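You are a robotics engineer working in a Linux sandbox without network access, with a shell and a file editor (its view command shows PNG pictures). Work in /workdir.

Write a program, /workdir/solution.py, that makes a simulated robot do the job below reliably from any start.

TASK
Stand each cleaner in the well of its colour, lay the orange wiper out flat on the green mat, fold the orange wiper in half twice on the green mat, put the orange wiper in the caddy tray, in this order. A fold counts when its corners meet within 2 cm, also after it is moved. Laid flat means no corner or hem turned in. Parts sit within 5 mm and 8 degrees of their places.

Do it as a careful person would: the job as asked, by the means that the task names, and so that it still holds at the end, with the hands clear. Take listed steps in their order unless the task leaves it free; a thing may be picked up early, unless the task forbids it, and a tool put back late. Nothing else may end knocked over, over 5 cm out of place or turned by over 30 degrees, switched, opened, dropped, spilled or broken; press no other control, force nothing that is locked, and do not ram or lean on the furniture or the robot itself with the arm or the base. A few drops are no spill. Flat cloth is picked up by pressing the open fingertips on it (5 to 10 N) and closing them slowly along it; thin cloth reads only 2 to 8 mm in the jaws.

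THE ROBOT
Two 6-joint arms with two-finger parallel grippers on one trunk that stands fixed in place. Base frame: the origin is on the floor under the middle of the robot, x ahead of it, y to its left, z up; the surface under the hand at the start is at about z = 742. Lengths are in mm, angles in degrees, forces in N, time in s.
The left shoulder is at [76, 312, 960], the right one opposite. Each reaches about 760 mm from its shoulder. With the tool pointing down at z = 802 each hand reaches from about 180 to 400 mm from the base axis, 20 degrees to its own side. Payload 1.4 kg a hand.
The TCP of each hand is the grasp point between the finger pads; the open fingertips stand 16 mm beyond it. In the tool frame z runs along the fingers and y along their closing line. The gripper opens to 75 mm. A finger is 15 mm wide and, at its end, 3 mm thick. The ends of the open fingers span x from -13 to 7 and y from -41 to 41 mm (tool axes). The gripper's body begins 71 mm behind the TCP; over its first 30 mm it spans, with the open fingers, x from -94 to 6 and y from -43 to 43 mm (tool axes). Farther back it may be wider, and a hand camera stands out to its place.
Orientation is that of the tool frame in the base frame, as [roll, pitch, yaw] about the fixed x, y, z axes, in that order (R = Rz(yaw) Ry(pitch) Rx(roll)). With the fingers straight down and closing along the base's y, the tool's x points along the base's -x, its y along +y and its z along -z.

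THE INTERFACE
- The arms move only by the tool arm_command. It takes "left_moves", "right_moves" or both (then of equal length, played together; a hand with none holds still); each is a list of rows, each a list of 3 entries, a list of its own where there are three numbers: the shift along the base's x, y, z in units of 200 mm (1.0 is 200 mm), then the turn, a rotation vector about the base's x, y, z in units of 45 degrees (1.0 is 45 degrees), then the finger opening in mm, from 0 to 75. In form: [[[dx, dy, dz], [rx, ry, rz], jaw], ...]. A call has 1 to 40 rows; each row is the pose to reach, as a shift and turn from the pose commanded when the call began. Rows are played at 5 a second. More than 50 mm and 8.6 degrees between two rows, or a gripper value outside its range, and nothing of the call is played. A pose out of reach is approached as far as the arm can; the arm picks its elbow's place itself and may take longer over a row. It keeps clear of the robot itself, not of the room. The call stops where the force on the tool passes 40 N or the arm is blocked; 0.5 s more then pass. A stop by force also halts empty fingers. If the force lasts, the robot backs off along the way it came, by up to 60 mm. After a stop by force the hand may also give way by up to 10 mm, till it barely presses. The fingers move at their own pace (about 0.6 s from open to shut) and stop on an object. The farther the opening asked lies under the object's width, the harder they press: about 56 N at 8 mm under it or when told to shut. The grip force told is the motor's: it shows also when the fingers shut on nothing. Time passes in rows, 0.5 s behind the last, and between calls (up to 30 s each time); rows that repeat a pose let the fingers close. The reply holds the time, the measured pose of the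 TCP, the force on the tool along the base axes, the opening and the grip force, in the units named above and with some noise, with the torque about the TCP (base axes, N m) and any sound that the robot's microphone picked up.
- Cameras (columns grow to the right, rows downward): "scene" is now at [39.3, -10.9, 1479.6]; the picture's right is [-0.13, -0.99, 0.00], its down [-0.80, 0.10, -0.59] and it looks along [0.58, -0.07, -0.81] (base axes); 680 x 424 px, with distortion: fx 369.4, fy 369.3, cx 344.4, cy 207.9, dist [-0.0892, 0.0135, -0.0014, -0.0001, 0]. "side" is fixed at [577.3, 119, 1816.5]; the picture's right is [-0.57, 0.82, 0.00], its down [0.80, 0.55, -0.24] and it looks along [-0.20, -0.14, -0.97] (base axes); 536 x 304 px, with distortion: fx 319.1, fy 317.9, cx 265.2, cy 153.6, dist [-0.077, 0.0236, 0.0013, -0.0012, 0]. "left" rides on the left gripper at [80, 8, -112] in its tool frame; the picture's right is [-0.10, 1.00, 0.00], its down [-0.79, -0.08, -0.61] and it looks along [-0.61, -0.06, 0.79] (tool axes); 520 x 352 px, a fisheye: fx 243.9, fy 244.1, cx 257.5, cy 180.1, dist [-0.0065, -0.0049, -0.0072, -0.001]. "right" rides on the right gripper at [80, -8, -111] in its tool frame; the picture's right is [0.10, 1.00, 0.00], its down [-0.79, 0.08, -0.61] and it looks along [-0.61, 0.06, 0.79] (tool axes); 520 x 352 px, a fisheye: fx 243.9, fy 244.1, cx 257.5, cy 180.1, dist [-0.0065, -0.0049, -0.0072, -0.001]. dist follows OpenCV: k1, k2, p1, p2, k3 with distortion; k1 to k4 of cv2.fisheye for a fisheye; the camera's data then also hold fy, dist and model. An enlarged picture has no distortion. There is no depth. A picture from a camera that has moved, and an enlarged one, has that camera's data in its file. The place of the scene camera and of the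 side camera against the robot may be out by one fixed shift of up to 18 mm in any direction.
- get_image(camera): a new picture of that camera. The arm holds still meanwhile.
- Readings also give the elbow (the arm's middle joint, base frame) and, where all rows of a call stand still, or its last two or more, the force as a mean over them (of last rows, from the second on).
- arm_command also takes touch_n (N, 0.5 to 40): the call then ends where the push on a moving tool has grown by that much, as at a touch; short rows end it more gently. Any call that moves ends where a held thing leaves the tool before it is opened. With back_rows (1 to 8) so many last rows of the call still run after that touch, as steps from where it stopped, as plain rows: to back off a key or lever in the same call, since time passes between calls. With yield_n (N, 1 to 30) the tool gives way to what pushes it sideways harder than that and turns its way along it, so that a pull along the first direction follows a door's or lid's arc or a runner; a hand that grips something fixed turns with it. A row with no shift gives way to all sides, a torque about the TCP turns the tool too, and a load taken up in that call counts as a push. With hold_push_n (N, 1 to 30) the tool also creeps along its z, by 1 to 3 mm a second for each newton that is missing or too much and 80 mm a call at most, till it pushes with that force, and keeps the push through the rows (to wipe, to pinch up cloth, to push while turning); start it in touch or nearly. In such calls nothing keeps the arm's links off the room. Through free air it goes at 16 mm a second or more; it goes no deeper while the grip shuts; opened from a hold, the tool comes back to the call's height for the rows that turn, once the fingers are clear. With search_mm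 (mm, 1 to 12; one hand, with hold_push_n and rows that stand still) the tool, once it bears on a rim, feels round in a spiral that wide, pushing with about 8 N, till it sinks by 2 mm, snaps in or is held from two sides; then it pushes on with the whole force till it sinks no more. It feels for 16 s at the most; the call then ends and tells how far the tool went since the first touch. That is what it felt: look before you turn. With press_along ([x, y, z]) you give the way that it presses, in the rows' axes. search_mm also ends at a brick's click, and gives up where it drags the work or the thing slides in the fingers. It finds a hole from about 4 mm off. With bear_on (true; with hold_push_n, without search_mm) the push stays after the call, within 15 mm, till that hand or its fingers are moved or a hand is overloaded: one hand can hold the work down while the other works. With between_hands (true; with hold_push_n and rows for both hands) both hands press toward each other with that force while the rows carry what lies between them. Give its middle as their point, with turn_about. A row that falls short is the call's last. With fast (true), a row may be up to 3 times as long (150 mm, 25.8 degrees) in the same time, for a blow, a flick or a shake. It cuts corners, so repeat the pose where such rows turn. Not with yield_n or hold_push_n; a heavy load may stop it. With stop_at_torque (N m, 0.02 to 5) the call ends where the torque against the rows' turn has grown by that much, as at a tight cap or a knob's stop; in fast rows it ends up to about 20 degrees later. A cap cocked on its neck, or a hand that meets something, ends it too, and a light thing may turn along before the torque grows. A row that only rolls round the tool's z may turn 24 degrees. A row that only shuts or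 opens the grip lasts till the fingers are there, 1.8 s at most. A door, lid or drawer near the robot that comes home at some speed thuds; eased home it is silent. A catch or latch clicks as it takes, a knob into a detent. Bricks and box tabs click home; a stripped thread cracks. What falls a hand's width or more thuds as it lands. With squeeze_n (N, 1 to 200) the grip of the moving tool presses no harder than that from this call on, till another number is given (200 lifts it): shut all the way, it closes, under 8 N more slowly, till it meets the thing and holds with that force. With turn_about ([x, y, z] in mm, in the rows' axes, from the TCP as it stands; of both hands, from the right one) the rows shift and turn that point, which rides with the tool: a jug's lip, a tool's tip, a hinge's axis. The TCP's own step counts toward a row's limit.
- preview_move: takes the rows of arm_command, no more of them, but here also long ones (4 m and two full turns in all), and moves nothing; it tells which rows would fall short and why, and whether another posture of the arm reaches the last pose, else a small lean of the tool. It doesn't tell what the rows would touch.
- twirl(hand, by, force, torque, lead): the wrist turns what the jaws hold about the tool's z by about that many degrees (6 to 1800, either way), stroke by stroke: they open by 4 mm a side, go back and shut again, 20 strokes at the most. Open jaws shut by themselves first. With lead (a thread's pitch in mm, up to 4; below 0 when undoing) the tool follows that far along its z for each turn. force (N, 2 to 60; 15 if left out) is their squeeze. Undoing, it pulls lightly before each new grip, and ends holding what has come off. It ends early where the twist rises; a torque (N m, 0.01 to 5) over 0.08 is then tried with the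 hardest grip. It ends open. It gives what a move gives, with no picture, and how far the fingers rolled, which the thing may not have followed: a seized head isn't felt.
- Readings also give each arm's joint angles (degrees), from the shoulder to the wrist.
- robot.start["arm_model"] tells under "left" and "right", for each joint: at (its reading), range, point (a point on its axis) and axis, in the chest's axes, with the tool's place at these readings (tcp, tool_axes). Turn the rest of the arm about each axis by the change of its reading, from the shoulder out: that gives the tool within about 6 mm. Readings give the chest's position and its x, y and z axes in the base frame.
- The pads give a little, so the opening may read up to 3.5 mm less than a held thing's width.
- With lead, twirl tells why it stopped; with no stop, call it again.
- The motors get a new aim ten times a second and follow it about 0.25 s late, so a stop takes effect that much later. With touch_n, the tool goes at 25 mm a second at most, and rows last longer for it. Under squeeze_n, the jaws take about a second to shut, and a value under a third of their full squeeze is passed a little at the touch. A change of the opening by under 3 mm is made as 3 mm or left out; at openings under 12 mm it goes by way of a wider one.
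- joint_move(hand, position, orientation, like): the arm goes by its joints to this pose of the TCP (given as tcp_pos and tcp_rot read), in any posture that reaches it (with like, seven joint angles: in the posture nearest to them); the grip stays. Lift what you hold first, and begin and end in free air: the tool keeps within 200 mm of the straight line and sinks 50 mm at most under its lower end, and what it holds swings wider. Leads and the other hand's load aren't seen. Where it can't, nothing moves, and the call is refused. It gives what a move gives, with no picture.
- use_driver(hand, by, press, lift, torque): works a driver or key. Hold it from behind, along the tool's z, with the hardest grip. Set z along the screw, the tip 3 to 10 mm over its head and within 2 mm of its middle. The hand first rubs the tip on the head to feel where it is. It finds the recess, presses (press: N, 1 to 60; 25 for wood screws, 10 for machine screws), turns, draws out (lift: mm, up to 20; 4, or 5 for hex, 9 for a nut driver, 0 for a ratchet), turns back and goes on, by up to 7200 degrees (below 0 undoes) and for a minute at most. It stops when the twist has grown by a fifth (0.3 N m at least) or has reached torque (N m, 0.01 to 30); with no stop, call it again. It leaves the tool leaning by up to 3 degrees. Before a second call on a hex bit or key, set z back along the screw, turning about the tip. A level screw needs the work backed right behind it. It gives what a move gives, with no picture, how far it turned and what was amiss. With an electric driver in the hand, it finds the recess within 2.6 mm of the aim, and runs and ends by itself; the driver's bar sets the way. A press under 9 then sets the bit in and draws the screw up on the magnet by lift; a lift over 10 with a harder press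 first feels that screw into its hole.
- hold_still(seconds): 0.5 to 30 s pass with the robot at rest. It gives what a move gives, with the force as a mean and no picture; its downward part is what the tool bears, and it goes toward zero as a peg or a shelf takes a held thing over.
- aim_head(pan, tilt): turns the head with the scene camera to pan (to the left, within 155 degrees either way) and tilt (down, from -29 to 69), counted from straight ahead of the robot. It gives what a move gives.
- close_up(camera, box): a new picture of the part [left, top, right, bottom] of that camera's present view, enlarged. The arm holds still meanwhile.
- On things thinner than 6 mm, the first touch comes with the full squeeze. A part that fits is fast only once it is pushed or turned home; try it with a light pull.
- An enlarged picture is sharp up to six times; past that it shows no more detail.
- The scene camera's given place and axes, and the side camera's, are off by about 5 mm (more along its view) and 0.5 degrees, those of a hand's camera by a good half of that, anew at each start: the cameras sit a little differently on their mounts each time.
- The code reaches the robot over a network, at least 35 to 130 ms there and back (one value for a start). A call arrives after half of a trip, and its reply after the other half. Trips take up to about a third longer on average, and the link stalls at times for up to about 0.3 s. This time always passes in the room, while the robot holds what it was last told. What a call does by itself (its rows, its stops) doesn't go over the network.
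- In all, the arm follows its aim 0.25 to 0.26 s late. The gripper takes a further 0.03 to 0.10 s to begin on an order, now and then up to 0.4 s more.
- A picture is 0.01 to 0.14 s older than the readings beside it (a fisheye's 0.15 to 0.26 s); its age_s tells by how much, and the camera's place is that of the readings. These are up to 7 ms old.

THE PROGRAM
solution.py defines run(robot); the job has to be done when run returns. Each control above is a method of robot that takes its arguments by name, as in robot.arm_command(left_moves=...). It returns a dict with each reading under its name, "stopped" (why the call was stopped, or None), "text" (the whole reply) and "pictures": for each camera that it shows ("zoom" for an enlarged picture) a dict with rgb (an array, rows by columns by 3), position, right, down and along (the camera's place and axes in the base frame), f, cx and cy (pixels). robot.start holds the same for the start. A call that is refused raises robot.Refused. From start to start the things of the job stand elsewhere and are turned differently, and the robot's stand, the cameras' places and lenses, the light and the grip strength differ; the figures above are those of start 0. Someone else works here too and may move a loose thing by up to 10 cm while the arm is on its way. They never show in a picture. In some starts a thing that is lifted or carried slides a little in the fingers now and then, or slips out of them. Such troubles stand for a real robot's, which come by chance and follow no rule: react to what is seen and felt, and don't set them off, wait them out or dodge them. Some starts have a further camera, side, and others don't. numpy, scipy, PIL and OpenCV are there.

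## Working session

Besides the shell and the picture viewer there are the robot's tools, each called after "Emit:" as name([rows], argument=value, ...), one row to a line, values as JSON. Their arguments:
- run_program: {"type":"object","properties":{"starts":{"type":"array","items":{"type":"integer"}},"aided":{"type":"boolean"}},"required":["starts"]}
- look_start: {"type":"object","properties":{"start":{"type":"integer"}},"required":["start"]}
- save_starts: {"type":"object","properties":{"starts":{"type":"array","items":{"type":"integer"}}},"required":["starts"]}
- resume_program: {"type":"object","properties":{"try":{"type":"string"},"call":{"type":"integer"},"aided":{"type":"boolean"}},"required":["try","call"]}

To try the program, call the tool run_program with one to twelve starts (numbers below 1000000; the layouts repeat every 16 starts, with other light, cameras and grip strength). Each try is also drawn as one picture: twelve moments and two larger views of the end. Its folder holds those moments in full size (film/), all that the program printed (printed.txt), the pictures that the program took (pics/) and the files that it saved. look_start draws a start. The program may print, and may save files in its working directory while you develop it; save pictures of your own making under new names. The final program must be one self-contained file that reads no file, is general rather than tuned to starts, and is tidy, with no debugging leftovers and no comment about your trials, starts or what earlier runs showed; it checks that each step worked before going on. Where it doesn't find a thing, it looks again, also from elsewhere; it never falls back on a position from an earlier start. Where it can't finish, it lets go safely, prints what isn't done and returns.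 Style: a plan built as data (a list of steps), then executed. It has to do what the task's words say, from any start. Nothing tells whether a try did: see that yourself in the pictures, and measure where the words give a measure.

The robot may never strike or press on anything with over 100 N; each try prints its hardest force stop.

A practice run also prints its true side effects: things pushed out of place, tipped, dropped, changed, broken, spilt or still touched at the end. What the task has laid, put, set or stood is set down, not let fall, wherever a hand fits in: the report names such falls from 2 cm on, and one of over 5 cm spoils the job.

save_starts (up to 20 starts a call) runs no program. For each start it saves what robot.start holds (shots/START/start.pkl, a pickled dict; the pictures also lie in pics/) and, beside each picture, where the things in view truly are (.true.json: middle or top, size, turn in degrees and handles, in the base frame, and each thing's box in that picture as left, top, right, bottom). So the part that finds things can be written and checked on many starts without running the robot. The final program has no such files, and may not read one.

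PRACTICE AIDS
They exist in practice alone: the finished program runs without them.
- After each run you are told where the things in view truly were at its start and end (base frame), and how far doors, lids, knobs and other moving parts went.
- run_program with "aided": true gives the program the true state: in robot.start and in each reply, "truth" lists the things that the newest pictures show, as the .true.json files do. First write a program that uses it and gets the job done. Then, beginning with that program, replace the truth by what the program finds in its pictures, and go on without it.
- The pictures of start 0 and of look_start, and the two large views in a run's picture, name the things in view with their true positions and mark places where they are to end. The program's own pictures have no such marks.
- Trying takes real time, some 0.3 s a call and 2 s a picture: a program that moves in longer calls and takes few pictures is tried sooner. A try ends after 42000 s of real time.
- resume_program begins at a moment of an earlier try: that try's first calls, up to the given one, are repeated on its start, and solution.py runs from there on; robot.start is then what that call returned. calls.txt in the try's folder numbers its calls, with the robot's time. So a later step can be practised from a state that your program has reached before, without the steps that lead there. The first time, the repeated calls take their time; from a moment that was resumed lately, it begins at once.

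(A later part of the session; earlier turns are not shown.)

View /workdir/v/scenes0.png

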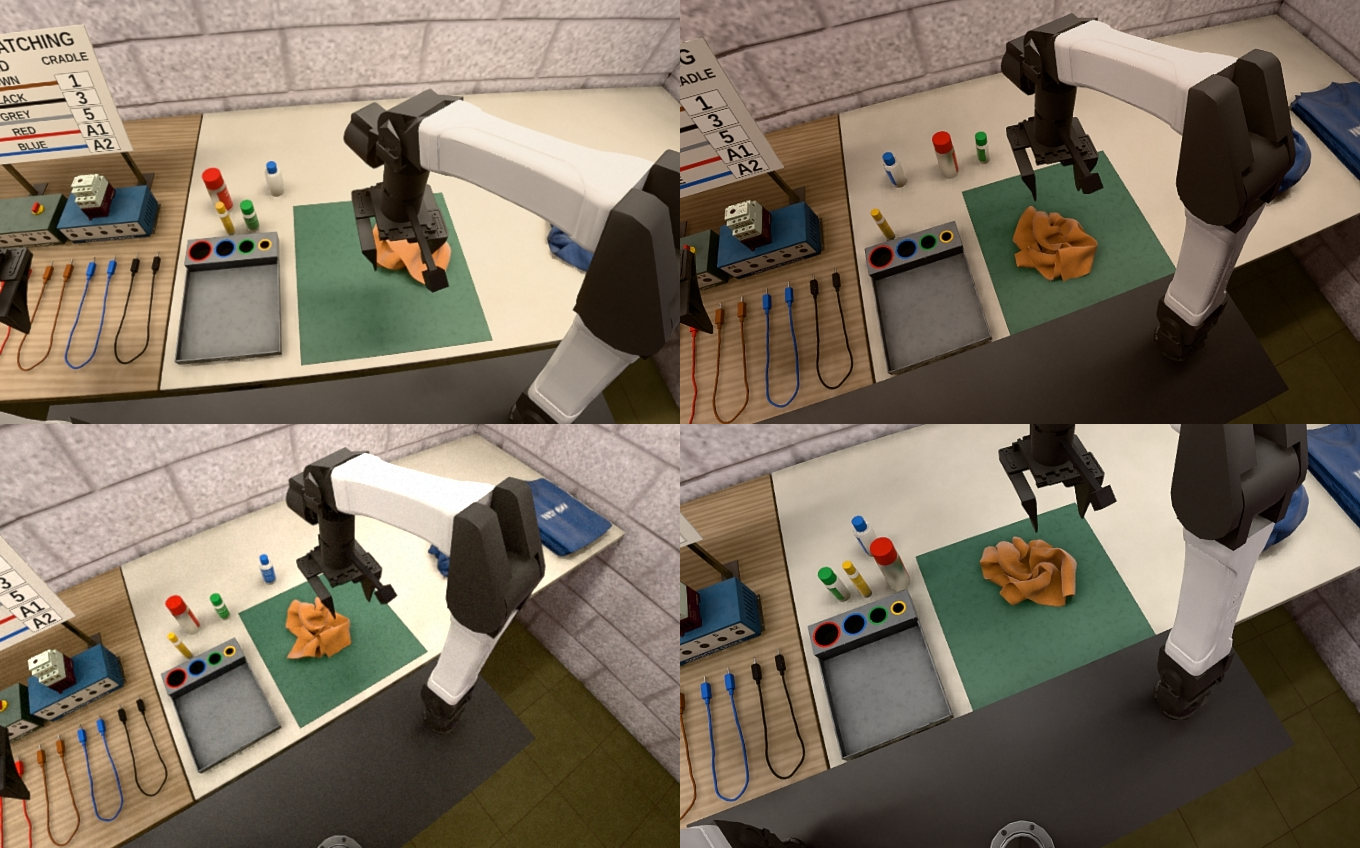

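View /workdir/v/scenes1.png

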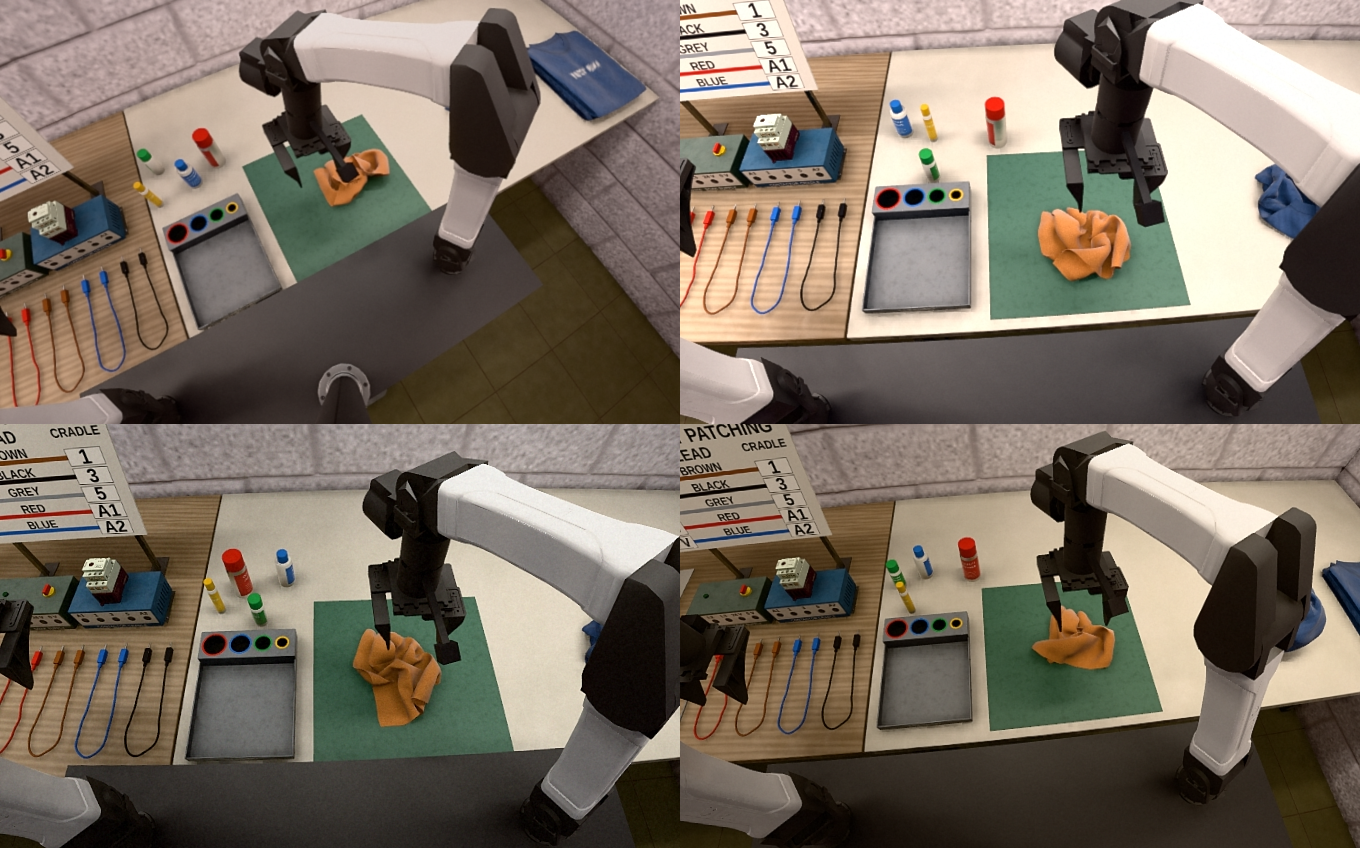

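View /workdir/v/scenes2.png

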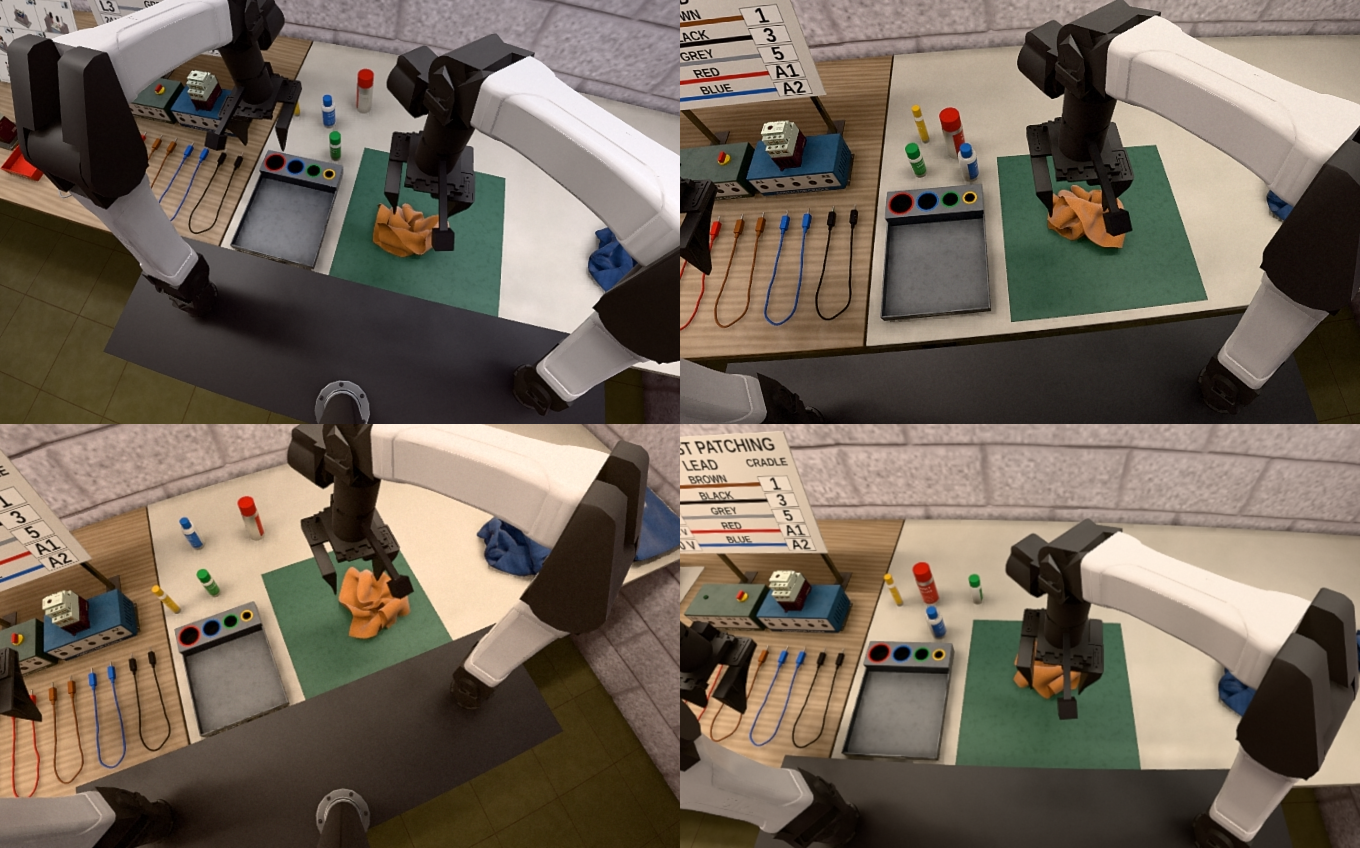

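View /workdir/v/scenes3.png

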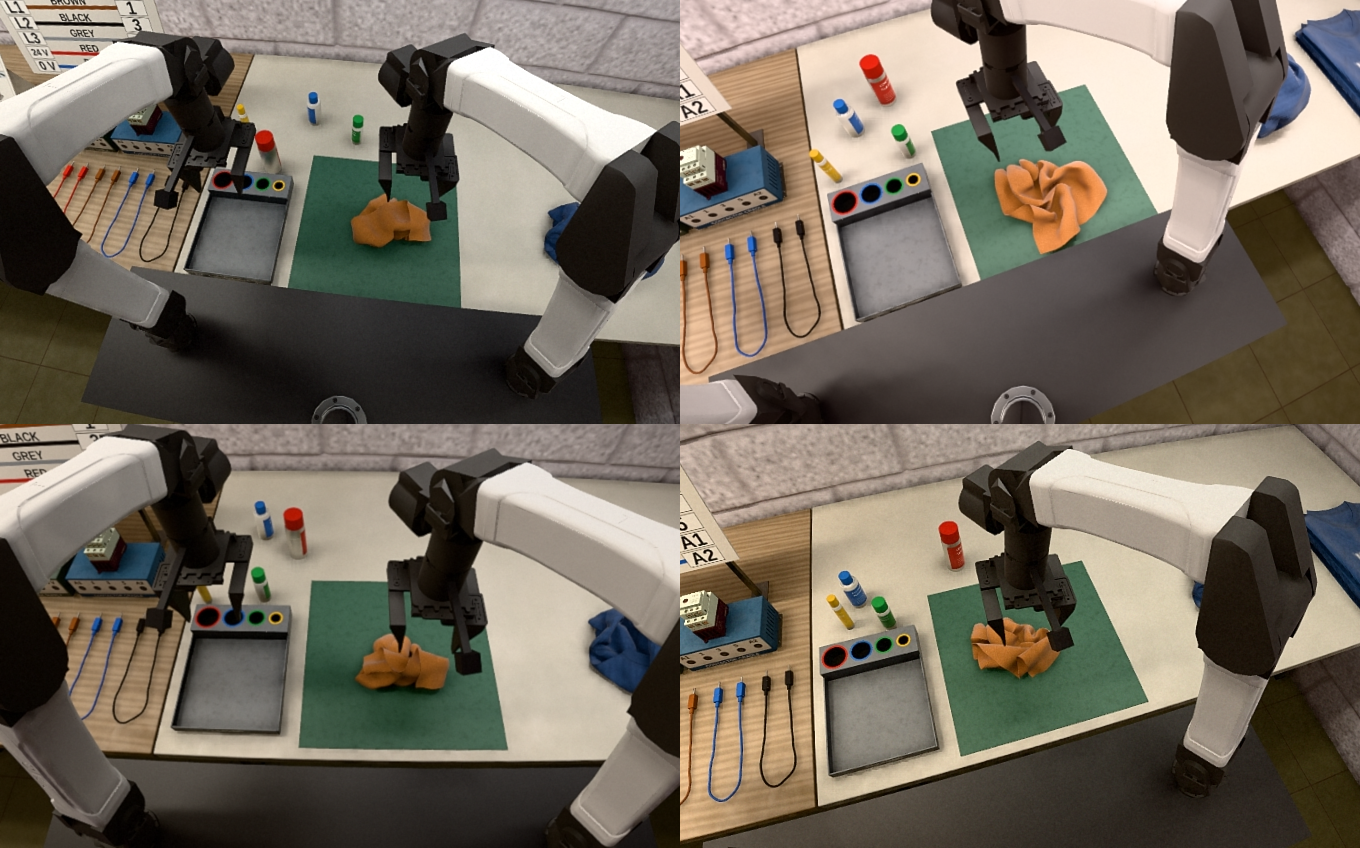

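```bash
cd /workdir; python3 -c "
import json,pickle
for s in range(16):
    T={}
    import glob
    for f in glob.glob(f'shots/{s}/pics/*.true.json'):
        for t in json.load(open(f))['things']:
            T[t['name']]=t
    st=pickle.load(open(f'shots/{s}/start.pkl','rb'))
    print('==',s,list(st['pictures']),st['left_tcp_pos'],st['right_tcp_pos'],st['chest position'],st['head pan, tilt'], st['pictures']['scene']['position'])
    for n,t in T.items():
        if 'lead' in n or 'plug' in n: continue
        print('  ',n,{k:v for k,v in t.items() if k not in('name','box','tilt','corners')})
"
```

```text
== 0 ['scene', 'right', 'left', 'side'] [254.0, 471.2, 963.0] [305.9, -135.8, 963.1] [0.1, -0.0, 960.2] [-7.3, 53.9] [  39.3  -10.9 1479.6]
   contact cleaner can {'centre': [615.0, 213.0, 802.0], 'size': [44.0, 44.0, 125.0], 'yaw': 18.0, 'foot_top_z': [740.0, 865.0]}
   alcohol bottle {'centre': [652.0, 84.0, 790.0], 'size': [38.0, 38.0, 100.0], 'yaw': 108.0, 'foot_top_z': [740.0, 840.0]}
   swab tube {'centre': [548.0, 140.0, 785.0], 'size': [30.0, 30.0, 90.0], 'yaw': -62.0, 'foot_top_z': [740.0, 830.0]}
   grease pen {'centre': [538.0, 192.0, 795.0], 'size': [20.0, 20.0, 110.0], 'yaw': -80.0, 'foot_top_z': [740.0, 850.0]}
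   orange wiper {'centre': [439.0, -210.0, 762.0], 'top_z': 802.0, 'own_corners': [[526.0, -153.0, 743.0], [497.0, -240.0, 743.0], [386.0, -220.0, 743.0], [422.0, -128.0, 752.0]], 'lies_open': 0.26}
   green mat {'top': [410.0, -145.0, 742.0], 'size': [376.0, 376.0], 'yaw': 90.0}
   caddy tray {'top': [344.0, 180.0, 744.0], 'size': [192.0, 192.0], 'yaw': 90.0}
== 1 ['scene', 'right', 'left', 'side'] [290.4, 414.1, 960.9] [341.4, -197.9, 963.3] [-0.2, -0.0, 960.1] [-20.0, 58.3] [  29.1  -27.4 1473.3]
   contact cleaner can {'centre': [619.0, -45.0, 802.0], 'size': [44.0, 44.0, 125.0], 'yaw': 47.0, 'foot_top_z': [740.0, 865.0]}
   alcohol bottle {'centre': [634.0, 82.0, 790.0], 'size': [38.0, 38.0, 100.0], 'yaw': 151.0, 'foot_top_z': [740.0, 840.0]}
   swab tube {'centre': [627.0, -135.0, 785.0], 'size': [30.0, 30.0, 90.0], 'yaw': 178.0, 'foot_top_z': [740.0, 830.0]}
   grease pen {'centre': [486.0, 128.0, 795.0], 'size': [20.0, 20.0, 110.0], 'yaw': -60.0, 'foot_top_z': [740.0, 850.0]}
   orange wiper {'centre': [339.0, -208.0, 759.0], 'top_z': 794.0, 'own_corners': [[448.0, -200.0, 746.0], [380.0, -253.0, 743.0], [254.0, -195.0, 745.0], [343.0, -118.0, 757.0]], 'lies_open': 0.27}
   green mat {'top': [360.0, -245.0, 742.0], 'size': [376.0, 376.0], 'yaw': 90.0}
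   caddy tray {'top': [294.0, 80.0, 744.0], 'size': [192.0, 192.0], 'yaw': 90.0}
== 2 ['scene', 'right', 'left', 'side'] [291.8, 418.0, 962.8] [309.8, -244.3, 984.4] [-0.1, -0.0, 960.0] [-31.8, 58.5] [  21.6  -41.9 1472.9]
   contact cleaner can {'centre': [621.0, 71.0, 802.0], 'size': [44.0, 44.0, 125.0], 'yaw': 49.0, 'foot_top_z': [740.0, 865.0]}
   alcohol bottle {'centre': [662.0, -186.0, 790.0], 'size': [38.0, 38.0, 100.0], 'yaw': -121.0, 'foot_top_z': [740.0, 840.0]}
   swab tube {'centre': [610.0, -21.0, 785.0], 'size': [30.0, 30.0, 90.0], 'yaw': -82.0, 'foot_top_z': [740.0, 830.0]}
   grease pen {'centre': [540.0, 108.0, 795.0], 'size': [20.0, 20.0, 110.0], 'yaw': -113.0, 'foot_top_z': [740.0, 850.0]}
   orange wiper {'centre': [430.0, -224.0, 759.0], 'top_z': 798.0, 'own_corners': [[546.0, -219.0, 745.0], [480.0, -278.0, 743.0], [341.0, -205.0, 744.0], [394.0, -110.0, 752.0]], 'lies_open': 0.3}
   green mat {'top': [410.0, -245.0, 742.0], 'size': [376.0, 376.0], 'yaw': 90.0}
   caddy tray {'top': [344.0, 80.0, 744.0], 'size': [192.0, 192.0], 'yaw': 90.0}
== 3 ['scene', 'right', 'left', 'side'] [271.4, 445.1, 961.0] [366.4, -235.8, 963.3] [-0.2, 0.1, 959.9] [-22.9, 66.8] [  15.6  -26.  1462.3]
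   contact cleaner can {'centre': [503.0, 42.0, 802.0], 'size': [44.0, 44.0, 125.0], 'yaw': 78.0, 'foot_top_z': [740.0, 865.0]}
   alcohol bottle {'centre': [603.0, 73.0, 790.0], 'size': [38.0, 38.0, 100.0], 'yaw': 135.0, 'foot_top_z': [740.0, 840.0]}
   swab tube {'centre': [517.0, 159.0, 785.0], 'size': [30.0, 30.0, 90.0], 'yaw': -176.0, 'foot_top_z': [740.0, 830.0]}
   grease pen {'centre': [502.0, 112.0, 795.0], 'size': [20.0, 20.0, 110.0], 'yaw': -76.0, 'foot_top_z': [740.0, 850.0]}
   orange wiper {'centre': [415.0, -214.0, 759.0], 'top_z': 795.0, 'own_corners': [[509.0, -150.0, 743.0], [477.0, -241.0, 743.0], [357.0, -245.0, 743.0], [383.0, -133.0, 766.0]], 'lies_open': 0.29}
   green mat {'top': [360.0, -195.0, 742.0], 'size': [376.0, 376.0], 'yaw': 90.0}
   caddy tray {'top': [294.0, 130.0, 744.0], 'size': [192.0, 192.0], 'yaw': 90.0}
== 4 ['scene', 'right', 'left', 'side'] [266.6, 457.4, 1000.0] [303.0, -138.5, 963.2] [0.1, -0.1, 960.1] [-28.6, 65.4] [  14.7  -33.1 1464. ]
   contact cleaner can {'centre': [597.0, 49.0, 802.0], 'size': [44.0, 44.0, 125.0], 'yaw': 171.0, 'foot_top_z': [740.0, 865.0]}
   alcohol bottle {'centre': [563.0, 124.0, 790.0], 'size': [38.0, 38.0, 100.0], 'yaw': -55.0, 'foot_top_z': [740.0, 840.0]}
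   swab tube {'centre': [652.0, 206.0, 785.0], 'size': [30.0, 30.0, 90.0], 'yaw': 133.0, 'foot_top_z': [740.0, 830.0]}
   grease pen {'centre': [546.0, 229.0, 795.0], 'size': [20.0, 20.0, 110.0], 'yaw': -71.0, 'foot_top_z': [740.0, 850.0]}
   orange wiper {'centre': [374.0, -259.0, 764.0], 'top_z': 811.0, 'own_corners': [[440.0, -171.0, 743.0], [433.0, -275.0, 743.0], [349.0, -303.0, 743.0], [384.0, -199.0, 774.0]], 'lies_open': 0.25}
   green mat {'top': [360.0, -195.0, 742.0], 'size': [376.0, 376.0], 'yaw': 90.0}
   caddy tray {'top': [294.0, 130.0, 744.0], 'size': [192.0, 192.0], 'yaw': 90.0}
== 5 ['scene', 'right', 'left', 'side'] [255.6, 470.6, 1021.6] [304.1, -137.0, 1003.9] [-0.0, -0.1, 960.0] [-4.2, 59.8] [  31.6   -5.7 1471.2]
   contact cleaner can {'centre': [640.0, 18.0, 802.0], 'size': [44.0, 44.0, 125.0], 'yaw': 154.0, 'foot_top_z': [740.0, 865.0]}
   alcohol bottle {'centre': [683.0, 240.0, 790.0], 'size': [38.0, 38.0, 100.0], 'yaw': -113.0, 'foot_top_z': [740.0, 840.0]}
   swab tube {'centre': [545.0, 165.0, 785.0], 'size': [30.0, 30.0, 90.0], 'yaw': 22.0, 'foot_top_z': [740.0, 830.0]}
   grease pen {'centre': [657.0, 171.0, 795.0], 'size': [20.0, 20.0, 110.0], 'yaw': -68.0, 'foot_top_z': [740.0, 850.0]}
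   orange wiper {'centre': [361.0, -152.0, 758.0], 'top_z': 791.0, 'own_corners': [[442.0, -71.0, 743.0], [426.0, -159.0, 743.0], [303.0, -197.0, 743.0], [318.0, -79.0, 757.0]], 'lies_open': 0.27}
   green mat {'top': [410.0, -145.0, 742.0], 'size': [376.0, 376.0], 'yaw': 90.0}
   caddy tray {'top': [344.0, 180.0, 744.0], 'size': [192.0, 192.0], 'yaw': 90.0}
== 6 ['scene', 'right', 'left', 'side'] [249.7, 477.8, 990.4] [311.9, -118.9, 963.9] [0.0, -0.0, 960.2] [-2.3, 59.3] [  32.5   -3.1 1471.9]
   contact cleaner can {'centre': [587.0, 210.0, 802.0], 'size': [44.0, 44.0, 125.0], 'yaw': 2.0, 'foot_top_z': [740.0, 865.0]}
   alcohol bottle {'centre': [613.0, 108.0, 790.0], 'size': [38.0, 38.0, 100.0], 'yaw': 24.0, 'foot_top_z': [740.0, 840.0]}
   swab tube {'centre': [500.0, 161.0, 785.0], 'size': [30.0, 30.0, 90.0], 'yaw': -124.0, 'foot_top_z': [740.0, 830.0]}
   grease pen {'centre': [533.0, 257.0, 795.0], 'size': [20.0, 20.0, 110.0], 'yaw': -84.0, 'foot_top_z': [740.0, 850.0]}
   orange wiper {'centre': [363.0, -131.0, 758.0], 'top_z': 792.0, 'own_corners': [[467.0, -79.0, 747.0], [429.0, -154.0, 743.0], [305.0, -154.0, 743.0], [248.0, -85.0, 743.0]], 'lies_open': 0.3}
   green mat {'top': [360.0, -145.0, 742.0], 'size': [376.0, 376.0], 'yaw': 90.0}
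   caddy tray {'top': [294.0, 180.0, 744.0], 'size': [192.0, 192.0], 'yaw': 90.0}
== 7 ['scene', 'right', 'left', 'side'] [250.2, 475.2, 962.7] [316.9, -113.1, 991.9] [0.0, -0.1, 959.9] [-6.2, 59.5] [  31.8   -8.5 1471.6]
   contact cleaner can {'centre': [645.0, 67.0, 802.0], 'size': [44.0, 44.0, 125.0], 'yaw': -102.0, 'foot_top_z': [740.0, 865.0]}
   alcohol bottle {'centre': [666.0, 193.0, 790.0], 'size': [38.0, 38.0, 100.0], 'yaw': 33.0, 'foot_top_z': [740.0, 840.0]}
   swab tube {'centre': [633.0, 260.0, 785.0], 'size': [30.0, 30.0, 90.0], 'yaw': -95.0, 'foot_top_z': [740.0, 830.0]}
   grease pen {'centre': [547.0, 226.0, 795.0], 'size': [20.0, 20.0, 110.0], 'yaw': -104.0, 'foot_top_z': [740.0, 850.0]}
   orange wiper {'centre': [417.0, -176.0, 760.0], 'top_z': 804.0, 'own_corners': [[520.0, -158.0, 743.0], [464.0, -223.0, 743.0], [378.0, -210.0, 743.0], [403.0, -65.0, 752.0]], 'lies_open': 0.25}
   green mat {'top': [410.0, -145.0, 742.0], 'size': [376.0, 376.0], 'yaw': 90.0}
   caddy tray {'top': [344.0, 180.0, 744.0], 'size': [192.0, 192.0], 'yaw': 90.0}
== 8 ['scene', 'right', 'left', 'side'] [353.1, 261.0, 963.7] [269.1, -51.9, 993.2] [-0.0, 0.0, 960.1] [14.9, 64.3] [  22.5   18.2 1465.3]
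   contact cleaner can {'centre': [688.0, 130.0, 802.0], 'size': [44.0, 44.0, 125.0], 'yaw': 134.0, 'foot_top_z': [740.0, 865.0]}
   alcohol bottle {'centre': [607.0, 212.0, 790.0], 'size': [38.0, 38.0, 100.0], 'yaw': -26.0, 'foot_top_z': [740.0, 840.0]}
   swab tube {'centre': [502.0, 162.0, 785.0], 'size': [30.0, 30.0, 90.0], 'yaw': -116.0, 'foot_top_z': [740.0, 830.0]}
   grease pen {'centre': [617.0, 310.0, 795.0], 'size': [20.0, 20.0, 110.0], 'yaw': -88.0, 'foot_top_z': [740.0, 850.0]}
   orange wiper {'centre': [334.0, -63.0, 764.0], 'top_z': 819.0, 'own_corners': [[382.0, 26.0, 750.0], [389.0, -71.0, 743.0], [308.0, -124.0, 743.0], [319.0, 15.0, 789.0]], 'lies_open': 0.21}
   green mat {'top': [360.0, -95.0, 742.0], 'size': [376.0, 376.0], 'yaw': 90.0}
   caddy tray {'top': [294.0, 230.0, 744.0], 'size': [192.0, 192.0], 'yaw': 90.0}
   cleaning caddy {'centre': [325.0, 230.0, 759.0], 'size': [200.0, 262.0, 38.0], 'yaw': -90.0, 'foot_top_z': [740.0, 778.0]}
== 9 ['scene', 'right', 'left', 'side'] [268.0, 451.2, 989.8] [311.9, -117.1, 991.2] [-0.1, -0.1, 959.9] [-5.8, 59.9] [  31.1   -7.8 1471. ]
   contact cleaner can {'centre': [624.0, 85.0, 802.0], 'size': [44.0, 44.0, 125.0], 'yaw': 12.0, 'foot_top_z': [740.0, 865.0]}
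   alcohol bottle {'centre': [555.0, 56.0, 790.0], 'size': [38.0, 38.0, 100.0], 'yaw': 8.0, 'foot_top_z': [740.0, 840.0]}
   swab tube {'centre': [574.0, 169.0, 785.0], 'size': [30.0, 30.0, 90.0], 'yaw': -34.0, 'foot_top_z': [740.0, 830.0]}
   grease pen {'centre': [667.0, 160.0, 795.0], 'size': [20.0, 20.0, 110.0], 'yaw': -120.0, 'foot_top_z': [740.0, 850.0]}
   orange wiper {'centre': [423.0, -177.0, 762.0], 'top_z': 800.0, 'own_corners': [[484.0, -103.0, 751.0], [480.0, -197.0, 743.0], [365.0, -209.0, 743.0], [421.0, -99.0, 752.0]], 'lies_open': 0.22}
   green mat {'top': [410.0, -195.0, 742.0], 'size': [376.0, 376.0], 'yaw': 90.0}
   caddy tray {'top': [344.0, 130.0, 744.0], 'size': [192.0, 192.0], 'yaw': 90.0}
== 10 ['scene', 'right', 'left', 'side'] [270.4, 450.7, 963.5] [288.0, -167.8, 999.0] [0.1, -0.1, 959.9] [-21.6, 66.3] [  17.   -25.  1462.9]
   contact cleaner can {'centre': [686.0, -32.0, 802.0], 'size': [44.0, 44.0, 125.0], 'yaw': 31.0, 'foot_top_z': [740.0, 865.0]}
   alcohol bottle {'centre': [717.0, 133.0, 790.0], 'size': [38.0, 38.0, 100.0], 'yaw': -144.0, 'foot_top_z': [740.0, 840.0]}
   swab tube {'centre': [542.0, 122.0, 785.0], 'size': [30.0, 30.0, 90.0], 'yaw': -55.0, 'foot_top_z': [740.0, 830.0]}
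   grease pen {'centre': [527.0, 226.0, 795.0], 'size': [20.0, 20.0, 110.0], 'yaw': -98.0, 'foot_top_z': [740.0, 850.0]}
   orange wiper {'centre': [358.0, -252.0, 759.0], 'top_z': 799.0, 'own_corners': [[478.0, -240.0, 743.0], [410.0, -305.0, 743.0], [278.0, -251.0, 743.0], [297.0, -155.0, 743.0]], 'lies_open': 0.29}
   green mat {'top': [360.0, -195.0, 742.0], 'size': [376.0, 376.0], 'yaw': 90.0}
   caddy tray {'top': [294.0, 130.0, 744.0], 'size': [192.0, 192.0], 'yaw': 90.0}
== 11 ['scene', 'right', 'left', 'side'] [213.3, 510.1, 962.2] [269.3, -43.3, 963.6] [0.1, 0.2, 959.8] [1.5, 57.1] [  35.7    2.1 1475. ]
   contact cleaner can {'centre': [611.0, 264.0, 802.0], 'size': [44.0, 44.0, 125.0], 'yaw': -97.0, 'foot_top_z': [740.0, 865.0]}
   alcohol bottle {'centre': [505.0, 226.0, 790.0], 'size': [38.0, 38.0, 100.0], 'yaw': -3.0, 'foot_top_z': [740.0, 840.0]}
   swab tube {'centre': [613.0, 140.0, 785.0], 'size': [30.0, 30.0, 90.0], 'yaw': 56.0, 'foot_top_z': [740.0, 830.0]}
   grease pen {'centre': [596.0, 347.0, 795.0], 'size': [20.0, 20.0, 110.0], 'yaw': -112.0, 'foot_top_z': [740.0, 850.0]}
   orange wiper {'centre': [417.0, -51.0, 760.0], 'top_z': 792.0, 'own_corners': [[508.0, -3.0, 756.0], [471.0, -87.0, 743.0], [354.0, -55.0, 743.0], [382.0, 34.0, 744.0]], 'lies_open': 0.23}
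   green mat {'top': [360.0, -45.0, 742.0], 'size': [376.0, 376.0], 'yaw': 90.0}
   caddy tray {'top': [294.0, 280.0, 744.0], 'size': [192.0, 192.0], 'yaw': 90.0}
   cleaning caddy {'centre': [325.0, 280.0, 759.0], 'size': [200.0, 262.0, 38.0], 'yaw': -90.0, 'foot_top_z': [740.0, 778.0]}
== 12 ['scene', 'right', 'left', 'side'] [298.1, 259.6, 963.0] [323.0, -82.3, 963.8] [0.1, 0.1, 959.9] [6.9, 62.3] [  27.5    8.9 1467.9]
   contact cleaner can {'centre': [498.0, 244.0, 802.0], 'size': [44.0, 44.0, 125.0], 'yaw': 94.0, 'foot_top_z': [740.0, 865.0]}
   alcohol bottle {'centre': [670.0, 160.0, 790.0], 'size': [38.0, 38.0, 100.0], 'yaw': -174.0, 'foot_top_z': [740.0, 840.0]}
   swab tube {'centre': [612.0, 35.0, 785.0], 'size': [30.0, 30.0, 90.0], 'yaw': -156.0, 'foot_top_z': [740.0, 830.0]}
   grease pen {'centre': [600.0, 335.0, 795.0], 'size': [20.0, 20.0, 110.0], 'yaw': -63.0, 'foot_top_z': [740.0, 850.0]}
   orange wiper {'centre': [363.0, -74.0, 764.0], 'top_z': 798.0, 'own_corners': [[449.0, -60.0, 753.0], [394.0, -117.0, 743.0], [321.0, -111.0, 773.0], [349.0, 18.0, 743.0]], 'lies_open': 0.22}
   green mat {'top': [360.0, -45.0, 742.0], 'size': [376.0, 376.0], 'yaw': 90.0}
   caddy tray {'top': [294.0, 280.0, 744.0], 'size': [192.0, 192.0], 'yaw': 90.0}
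   cleaning caddy {'centre': [325.0, 280.0, 759.0], 'size': [200.0, 262.0, 38.0], 'yaw': -90.0, 'foot_top_z': [740.0, 778.0]}
== 13 ['scene', 'right', 'left', 'side'] [271.0, 452.8, 961.9] [309.0, -126.7, 963.5] [0.0, -0.0, 959.8] [-20.7, 66.7] [  16.7  -23.6 1462.4]
   contact cleaner can {'centre': [674.0, 68.0, 802.0], 'size': [44.0, 44.0, 125.0], 'yaw': -38.0, 'foot_top_z': [740.0, 865.0]}
   alcohol bottle {'centre': [613.0, 153.0, 790.0], 'size': [38.0, 38.0, 100.0], 'yaw': 20.0, 'foot_top_z': [740.0, 840.0]}
   swab tube {'centre': [512.0, 53.0, 785.0], 'size': [30.0, 30.0, 90.0], 'yaw': 20.0, 'foot_top_z': [740.0, 830.0]}
   grease pen {'centre': [504.0, 214.0, 795.0], 'size': [20.0, 20.0, 110.0], 'yaw': -81.0, 'foot_top_z': [740.0, 850.0]}
   orange wiper {'centre': [313.0, -187.0, 757.0], 'top_z': 790.0, 'own_corners': [[402.0, -110.0, 745.0], [382.0, -196.0, 743.0], [289.0, -248.0, 743.0], [199.0, -129.0, 743.0]], 'lies_open': 0.36}
   green mat {'top': [360.0, -195.0, 742.0], 'size': [376.0, 376.0], 'yaw': 90.0}
   caddy tray {'top': [294.0, 130.0, 744.0], 'size': [192.0, 192.0], 'yaw': 90.0}
== 14 ['scene', 'right', 'left', 'side'] [359.6, 212.5, 963.2] [315.3, -108.2, 963.5] [0.2, 0.1, 960.1] [0.9, 59.2] [3.260e+01 1.300e+00 1.472e+03]
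   contact cleaner can {'centre': [682.0, 131.0, 802.0], 'size': [44.0, 44.0, 125.0], 'yaw': 47.0, 'foot_top_z': [740.0, 865.0]}
   alcohol bottle {'centre': [740.0, 215.0, 790.0], 'size': [38.0, 38.0, 100.0], 'yaw': 22.0, 'foot_top_z': [740.0, 840.0]}
   swab tube {'centre': [551.0, 196.0, 785.0], 'size': [30.0, 30.0, 90.0], 'yaw': 41.0, 'foot_top_z': [740.0, 830.0]}
   grease pen {'centre': [540.0, 322.0, 795.0], 'size': [20.0, 20.0, 110.0], 'yaw': -89.0, 'foot_top_z': [740.0, 850.0]}
   orange wiper {'centre': [376.0, -100.0, 767.0], 'top_z': 819.0, 'own_corners': [[460.0, -80.0, 743.0], [405.0, -141.0, 743.0], [326.0, -117.0, 778.0], [401.0, -23.0, 752.0]], 'lies_open': 0.18}
   green mat {'top': [410.0, -95.0, 742.0], 'size': [376.0, 376.0], 'yaw': 90.0}
   caddy tray {'top': [344.0, 230.0, 744.0], 'size': [192.0, 192.0], 'yaw': 90.0}
   cleaning caddy {'centre': [375.0, 230.0, 759.0], 'size': [200.0, 262.0, 38.0], 'yaw': -90.0, 'foot_top_z': [740.0, 778.0]}
== 15 ['scene', 'right', 'left', 'side'] [255.9, 464.0, 1021.7] [314.3, -112.0, 963.5] [-0.1, -0.0, 960.0] [-16.2, 59.3] [  29.4  -21.9 1471.9]
   contact cleaner can {'centre': [671.0, -37.0, 802.0], 'size': [44.0, 44.0, 125.0], 'yaw': -24.0, 'foot_top_z': [740.0, 865.0]}
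   alcohol bottle {'centre': [626.0, 198.0, 790.0], 'size': [38.0, 38.0, 100.0], 'yaw': -37.0, 'foot_top_z': [740.0, 840.0]}
   swab tube {'centre': [544.0, 136.0, 785.0], 'size': [30.0, 30.0, 90.0], 'yaw': -111.0, 'foot_top_z': [740.0, 830.0]}
   grease pen {'centre': [565.0, 223.0, 795.0], 'size': [20.0, 20.0, 110.0], 'yaw': -104.0, 'foot_top_z': [740.0, 850.0]}
   orange wiper {'centre': [406.0, -109.0, 761.0], 'top_z': 800.0, 'own_corners': [[489.0, -46.0, 745.0], [456.0, -137.0, 743.0], [335.0, -127.0, 743.0], [428.0, -26.0, 774.0]], 'lies_open': 0.23}
   green mat {'top': [410.0, -145.0, 742.0], 'size': [376.0, 376.0], 'yaw': 90.0}
   caddy tray {'top': [344.0, 180.0, 744.0], 'size': [192.0, 192.0], 'yaw': 90.0}
   cleaning caddy {'centre': [375.0, 180.0, 759.0], 'size': [200.0, 262.0, 38.0], 'yaw': -90.0, 'foot_top_z': [740.0, 778.0]}
```

```bash
cd /workdir; cat > solution.py <<'EOF'
import os, sys, time, json, pickle
import numpy as np
def run(robot):
    print(os.getcwd(), sys.version)
    import cv2, scipy
    print(cv2.__version__, scipy.__version__, np.__version__)
    print([a for a in dir(robot) if not a.startswith('_')])
    print(robot.start.keys())
    print(robot.start.get('truth'))
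    t0=time.time()
    rows=[[[-0.05*i/6, -0.9*i/6, 0.3*i/6],[0,0,0],75] for i in range(1,7)]
    print(robot.preview_move(right_moves=rows)['text'])
    r=robot.arm_command(right_moves=rows)
    print(time.time()-t0, r['text'], list(r.keys()), list(r['pictures']))
    r=robot.aim_head(pan=-7,tilt=62); print(time.time()-t0,r['text'], list(r['pictures']))
    r=robot.get_image(camera='scene'); print(time.time()-t0,r['text'], list(r.keys()))
    r=robot.close_up(camera='scene',box=[340,130,480,270]); print(time.time()-t0,r['text'], {k:(v if k!='rgb' else v.shape) for k,v in r['pictures']['zoom'].items()})
    r=robot.close_up(camera='scene',box=[160,110,310,260]); print(time.time()-t0,r['text'], {k:(v if k!='rgb' else v.shape) for k,v in r['pictures']['zoom'].items()})
    r=robot.close_up(camera='scene',box=[170,170,290,230]); print(time.time()-t0,r['text'], {k:(v if k!='rgb' else v.shape) for k,v in r['pictures']['zoom'].items()})
    r=robot.close_up(camera='scene',box=[0,0,680,424]); print(time.time()-t0,r['text'], {k:(v if k!='rgb' else v.shape) for k,v in r['pictures']['zoom'].items()})
    r=robot.close_up(camera='right',box=[130,50,390,300]); print(time.time()-t0,r['text'], {k:(v if k!='rgb' else v.shape) for k,v in r['pictures']['zoom'].items()})
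    r=robot.hold_still(seconds=2); print(time.time()-t0,r['text'], r.get('truth'))
    open('probe.txt','w').write('hello')
EOF
```

```text
(no output)
```

Emit:
run_program(starts=[0], aided=true)

```text
start 0: the program ran to its end; ended at 6 s after 10 calls; force stops 0; side effects: none; picture: runs/002_start0/film.png
truly, at the start (base frame, mm): contact cleaner can middle [615.0, 213.0, 802.0], turned 18.0 degrees; alcohol bottle middle [652.0, 84.0, 790.0], turned 108.0 degrees; swab tube middle [548.0, 140.0, 785.0], turned -62.0 degrees; grease pen middle [538.0, 192.0, 795.0], turned -80.0 degrees; orange wiper middle [439.0, -210.0, 762.0], its own corners [[526.0, -153.0, 743.0], [497.0, -240.0, 743.0], [386.0, -220.0, 743.0], [422.0, -128.0, 752.0]], 26% lying open; green mat top [410.0, -145.0, 742.0], turned 90.0 degrees; caddy tray top [344.0, 180.0, 744.0], turned 90.0 degrees; blue lead middle [344.0, 483.0, 743.0]; black lead middle [344.0, 381.0, 743.0]; brown lead middle [344.0, 585.0, 743.0]; blue plug middle [472.0, 459.0, 746.0], turned -90.0 degrees; blue plug middle [472.0, 507.0, 746.0], turned -90.0 degrees; black plug middle [472.0, 405.0, 746.0], turned -90.0 degrees; brown plug middle [472.0, 561.0, 746.0], turned -90.0 degrees; black plug middle [472.0, 357.0, 746.0], turned -90.0 degrees; brown plug middle [472.0, 609.0, 746.0], turned -90.0 degrees
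truly, at the end (base frame, mm): contact cleaner can middle [615.0, 213.0, 802.0], turned 18.0 degrees; alcohol bottle middle [652.0, 84.0, 790.0], turned 108.0 degrees; swab tube middle [548.0, 140.0, 785.0], turned -62.0 degrees; grease pen middle [538.0, 192.0, 795.0], turned -80.0 degrees; orange wiper middle [439.0, -210.0, 762.0], its own corners [[526.0, -153.0, 743.0], [497.0, -240.0, 743.0], [386.0, -220.0, 743.0], [422.0, -128.0, 752.0]], 26% lying open; green mat top [410.0, -145.0, 742.0], turned 90.0 degrees; caddy tray top [344.0, 180.0, 744.0], turned 90.0 degrees; blue lead middle [344.0, 483.0, 743.0]; black lead middle [344.0, 381.0, 743.0]; brown lead middle [344.0, 585.0, 743.0]; blue plug middle [472.0, 459.0, 746.0], turned -90.0 degrees; blue plug middle [472.0, 507.0, 746.0], turned -90.0 degrees; black plug middle [472.0, 405.0, 746.0], turned -90.0 degrees; brown plug middle [472.0, 561.0, 746.0], turned -90.0 degrees; black plug middle [472.0, 357.0, 746.0], turned -90.0 degrees; brown plug middle [472.0, 609.0, 746.0], turned -90.0 degrees
0], [0.0, 0.0, 1.0]]
head pan, tilt: [-7.1, 62.0] [{'name': 'contact cleaner can', 'centre': [615.0, 213.0, 802.0], 'size': [44.0, 44.0, 125.0], 'yaw': 18.0, 'tilt': 0, 'foot_top_z': [740.0, 865.0]}, {'name': 'alcohol bottle', 'centre': [652.0, 84.0, 790.0], 'size': [38.0, 38.0, 100.0], 'yaw': 108.0, 'tilt': 0, 'foot_top_z': [740.0, 840.0]}, {'name': 'swab tube', 'centre': [548.0, 140.0, 785.0], 'size': [30.0, 30.0, 90.0], 'yaw': -62.0, 'tilt': 0, 'foot_top_z': [740.0, 830.0]}, {'name': 'grease pen', 'centre': [538.0, 192.0, 795.0], 'size': [20.0, 20.0, 110.0], 'yaw': -80.0, 'tilt': 0, 'foot_top_z': [740.0, 850.0]}, {'name': 'orange wiper', 'centre': [439.0, -210.0, 762.0], 'corners': [[341.0, -248.0, 756.0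], [426.0, -303.0, 745.0], [526.0, -153.0, 743.0], [414.0, -125.0, 751.0]], 'top_z': 802.0, 'own_corners': [[526.0, -153.0, 743.0], [497.0, -240.0, 743.0], [386.0, -220.0, 743.0], [422.0, -128.0, 752.0]], 'lies_open': 0.26}, {'name': 'green mat', 'top': [410.0, -145.0, 742.0], 'size': [376.0, 376.0], 'yaw': 90.0}, {'name': 'caddy tray', 'top': [344.0, 180.0, 744.0], 'size': [192.0, 192.0], 'yaw': 90.0}, {'name': 'blue lead', 'centre': [344.0, 483.0, 743.0], 'corners': [[264.0, 505.0, 742.0], [265.0, 462.0, 742.0], [445.0, 459.0, 746.0], [445.0, 507.0, 746.0]], 'top_z': 746.0}, {'name': 'black lead', 'centre': [344.0, 381.0, 743.0], 'corners': [[261.0, 399.0, 742.0], [273.0, 355.0, 742.0], [445.0, 357.0, 746.0], [445.0, 405.0, 746.0]], 'top_z': 746.0}, {'name': 'brown lead', 'centre': [344.0, 585.0, 743.0], 'corners': [[260.0, 603.0, 742.0], [272.0, 559.0, 742.0], [445.0, 561.0, 746.0], [445.0, 609.0, 746.0]], 'top_z': 746.0}, {'name': 'blue plug', 'centre': [472.0, 459.0, 746.0], 'size': [13.0, 13.0, 58.0], 'yaw': -90.0, 'tilt': 90, 'foot_top_z': [740.0, 753.0]}, {'name': 'blue plug', 'centre': [472.0, 507.0, 746.0], 'size': [13.0, 13.0, 58.0], 'yaw': -90.0, 'tilt': 90, 'foot_top_z': [740.0, 753.0]}, {'name': 'black plug', 'centre': [472.0, 405.0, 746.0], 'size': [13.0, 13.0, 58.0], 'yaw': -90.0, 'tilt': 90, 'foot_top_z': [740.0, 753.0]}, {'name': 'brown plug', 'centre': [472.0, 561.0, 746.0], 'size': [13.0, 13.0, 58.0], 'yaw': -90.0, 'tilt': 90, 'foot_top_z': [740.0, 753.0]}, {'name': 'black plug', 'centre': [472.0, 357.0, 746.0], 'size': [13.0, 13.0, 58.0], 'yaw': -90.0, 'tilt': 90, 'foot_top_z': [740.0, 753.0]}, {'name': 'brown plug', 'centre': [472.0, 609.0, 746.0], 'size': [13.0, 13.0, 58.0], 'yaw': -90.0, 'tilt': 90, 'foot_top_z': [740.0, 753.0]}]
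```

```bash
cd /workdir; ls runs/* runs/002_start0/pics; cat runs/002_start0/calls.txt; cut -c1-700 runs/002_start0/printed.txt | grep -v -E "^(left_|chest|right_(elbow|grip|width|ft))" | head -120
```

```text
runs/002_start0:
calls.txt
film
film.png
pics
printed.txt
probe.txt
solution.py

runs/002_start0/pics:
000_left.json
000_left.png
000_right.json
000_right.png
000_scene.json
000_scene.png
000_side.json
000_side.png
004_scene.json
004_scene.png
005_zoom.json
005_zoom.png
006_zoom.json
006_zoom.png
007_zoom.json
007_zoom.png
008_zoom.json
008_zoom.png
009_zoom.json
009_zoom.png
1 0.1 s preview_move
2 1.9 s arm_command
3 3.2 s aim_head
4 3.3 s get_image
5 3.4 s close_up
6 3.5 s close_up
7 3.6 s close_up
8 3.7 s close_up
9 3.8 s close_up
10 6.4 s hold_still
/workdir/runs/002_start0 3.13.15 (main, Aug  5 2026, 12:25:43) [GCC 15.3.0]
4.12.0 1.16.1 2.3.5
['Refused', 'start']
dict_keys(['stopped', 'text', 't', 'left_tcp_pos', 'left_tcp_rot', 'left_ft_force', 'left_ft_torque', 'left_width', 'left_gripper_force', 'left_joint angles', 'left_elbow', 'right_tcp_pos', 'right_tcp_rot', 'right_ft_force', 'right_ft_torque', 'right_width', 'right_gripper_force', 'right_joint angles', 'right_elbow', 'chest position', 'chest axes', 'head pan, tilt', 'truth', 'pictures', 'arm_model'])
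[{'name': 'contact cleaner can', 'centre': [615.0, 213.0, 802.0], 'size': [44.0, 44.0, 125.0], 'yaw': 18.0, 'tilt': 0, 'foot_top_z': [740.0, 865.0]}, {'name': 'alcohol bottle', 'centre': [652.0, 84.0, 790.0], 'size': [38.0, 38.0, 100.0], 'yaw': 108.0, 'tilt': 0, 'foot_top_z': [740.0, 840.0]}, {'name': 'swab tube', 'centre': [548.0, 140.0, 785.0], 'size': [30.0, 30.0, 90.0], 'yaw': -62.0, 'tilt': 0, 'foot_top_z': [740.0, 830.0]}, {'name': 'grease pen', 'centre': [538.0, 192.0, 795.0], 'size': [20.0, 20.0, 110.0], 'yaw': -80.0, 'tilt': 0, 'foot_top_z': [740.0, 850.0]}, {'name': 'orange wiper', 'centre': [439.0, -210.0, 762.0], 'corners': [[341.0, -248.0, 756.0], [426.0, -303.0, 745.0], [526.0,
every row is in reach
1.3874528408050537 t: 1.9
right_tcp_pos: [296.7, -316.4, 1022.7]
right_tcp_rot: [-179.5, 0.2, -179.9]
right_joint angles: [-3.0, 2.4, 0.0, 92.4, 85.0, 90.5, -3.1]
right joints allow a turn about the tool's z of: [130.0, -120.0]
head pan, tilt: [-7.3, 53.9] ['stopped', 'text', 't', 'left_tcp_pos', 'left_tcp_rot', 'left_ft_force', 'left_ft_torque', 'left_width', 'left_gripper_force', 'left_joint angles', 'left_elbow', 'right_tcp_pos', 'right_tcp_rot', 'right_ft_force', 'right_ft_torque', 'right_width', 'right_gripper_force', 'right_joint angles', 'right_elbow', "right joints allow a turn about the tool's z of", 'chest position', 'chest axes', 'head pan, tilt', 'truth', 'pictures'] []
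2.1107146739959717 t: 3.2
right_tcp_pos: [296.8, -316.4, 1022.8]
right_tcp_rot: [-179.4, 0.2, 180.0]
right_joint angles: [-3.0, 2.4, 0.0, 92.3, 85.0, 90.5, -3.1]
head pan, tilt: [-7.1, 62.0] []
2.7672436237335205 taken ['stopped', 'text', 'taken', 'truth', 'pictures']
3.2340762615203857 2.98 times; it has an f, cx and cy of its own {'position': array([  28. ,   -9.1, 1468.3]), 'right': array([-0.1228, -0.9924,  0.    ]), 'down': array([-0.876 ,  0.1084, -0.47  ]), 'along': array([ 0.4665, -0.0577, -0.8827]), 'f': 1100.0, 'cx': 141.4, 'cy': 235.3, 'age_s': 0.027, 'rgb': (423, 680, 3)}
3.7433130741119385 2.75 times; it has an f, cx and cy of its own {'position': array([  28. ,   -9.1, 1468.3]), 'right': array([-0.1228, -0.9924,  0.    ]), 'down': array([-0.876 ,  0.1084, -0.47  ]), 'along': array([ 0.4664, -0.0577, -0.8827]), 'f': 1015.0, 'cx': 647.7, 'cy': 276.2, 'age_s': 0.047, 'rgb': (423, 680, 3)}
4.195907831192017 5.50 times; it has an f, cx and cy of its own {'position': array([  28. ,   -9.1, 1468.3]), 'right': array([-0.1228, -0.9924,  0.    ]), 'down': array([-0.876 ,  0.1084, -0.47  ]), 'along': array([ 0.4664, -0.0577, -0.8827]), 'f': 2033.5, 'cx': 979.7, 'cy': 255.3, 'age_s': 0.024, 'rgb': (423, 680, 3)}
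4.637697696685791 0.90 times; it has an f, cx and cy of its own {'position': array([  28. ,   -9.1, 1468.3]), 'right': array([-0.1228, -0.9924,  0.    ]), 'down': array([-0.876 ,  0.1084, -0.47  ]), 'along': array([ 0.4664, -0.0577, -0.8827]), 'f': 330.8, 'cx': 344.8, 'cy': 206.0, 'age_s': 0.035, 'rgb': (423, 680, 3)}
5.145150184631348 1.59 times; it has an f, cx and cy of its own {'position': array([ 215.8, -324. , 1134.9]), 'right': array([-0.0994,  0.995 , -0.0096]), 'down': array([0.783 , 0.0842, 0.6163]), 'along': array([ 0.614 ,  0.0537, -0.7874]), 'f': 387.7, 'cx': 253.5, 'cy': 272.6, 'age_s': 0.21, 'rgb': (520, 520, 3)}
6.618830442428589 t: 6.4
right_tcp_pos: [296.8, -316.4, 1022.8]
right_tcp_rot: [-179.4, 0.2, 180.0]
right_mean force: [-0.18, 0.07, -1.08]
right_joint angles: [-3.0, 2.4, 0.0, 92.3, 85.0, 90.5, -3.1]
head pan, tilt: [-7.1, 62.0] [{'name': 'contact cleaner can', 'centre': [615.0, 213.0, 802.0], 'size': [44.0, 44.0, 125.0], 'yaw': 18.0, 'tilt': 0, 'foot_top_z': [740.0, 865.0]}, {'name': 'alcohol bottle', 'centre': [652.0, 84.0, 790.0], 'size': [38.0, 38.0, 100.0], 'yaw': 108.0, 'tilt': 0, 'foot_top_z': [740.0, 840.0]}, {'name': 'swab tube', 'centre': [548.0, 140.0, 785.0], 'size': [30.0, 30.0, 90.0], 'yaw': -62.0, 'tilt': 0, 'foot_top_z': [740.0, 830.0]}, {'name': 'grease pen', 'centre': [538.0, 192.0, 795.0], 'size': [20.0, 20.0, 110.0], 'yaw': -80.0, 'tilt': 0, 'foot_top_z': [740.0, 850.0]}, {'name': 'orange wiper', 'centre': [439.0, -210.0, 762.0], 'corners': [[341.0, -248.0, 756.0], [4
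```

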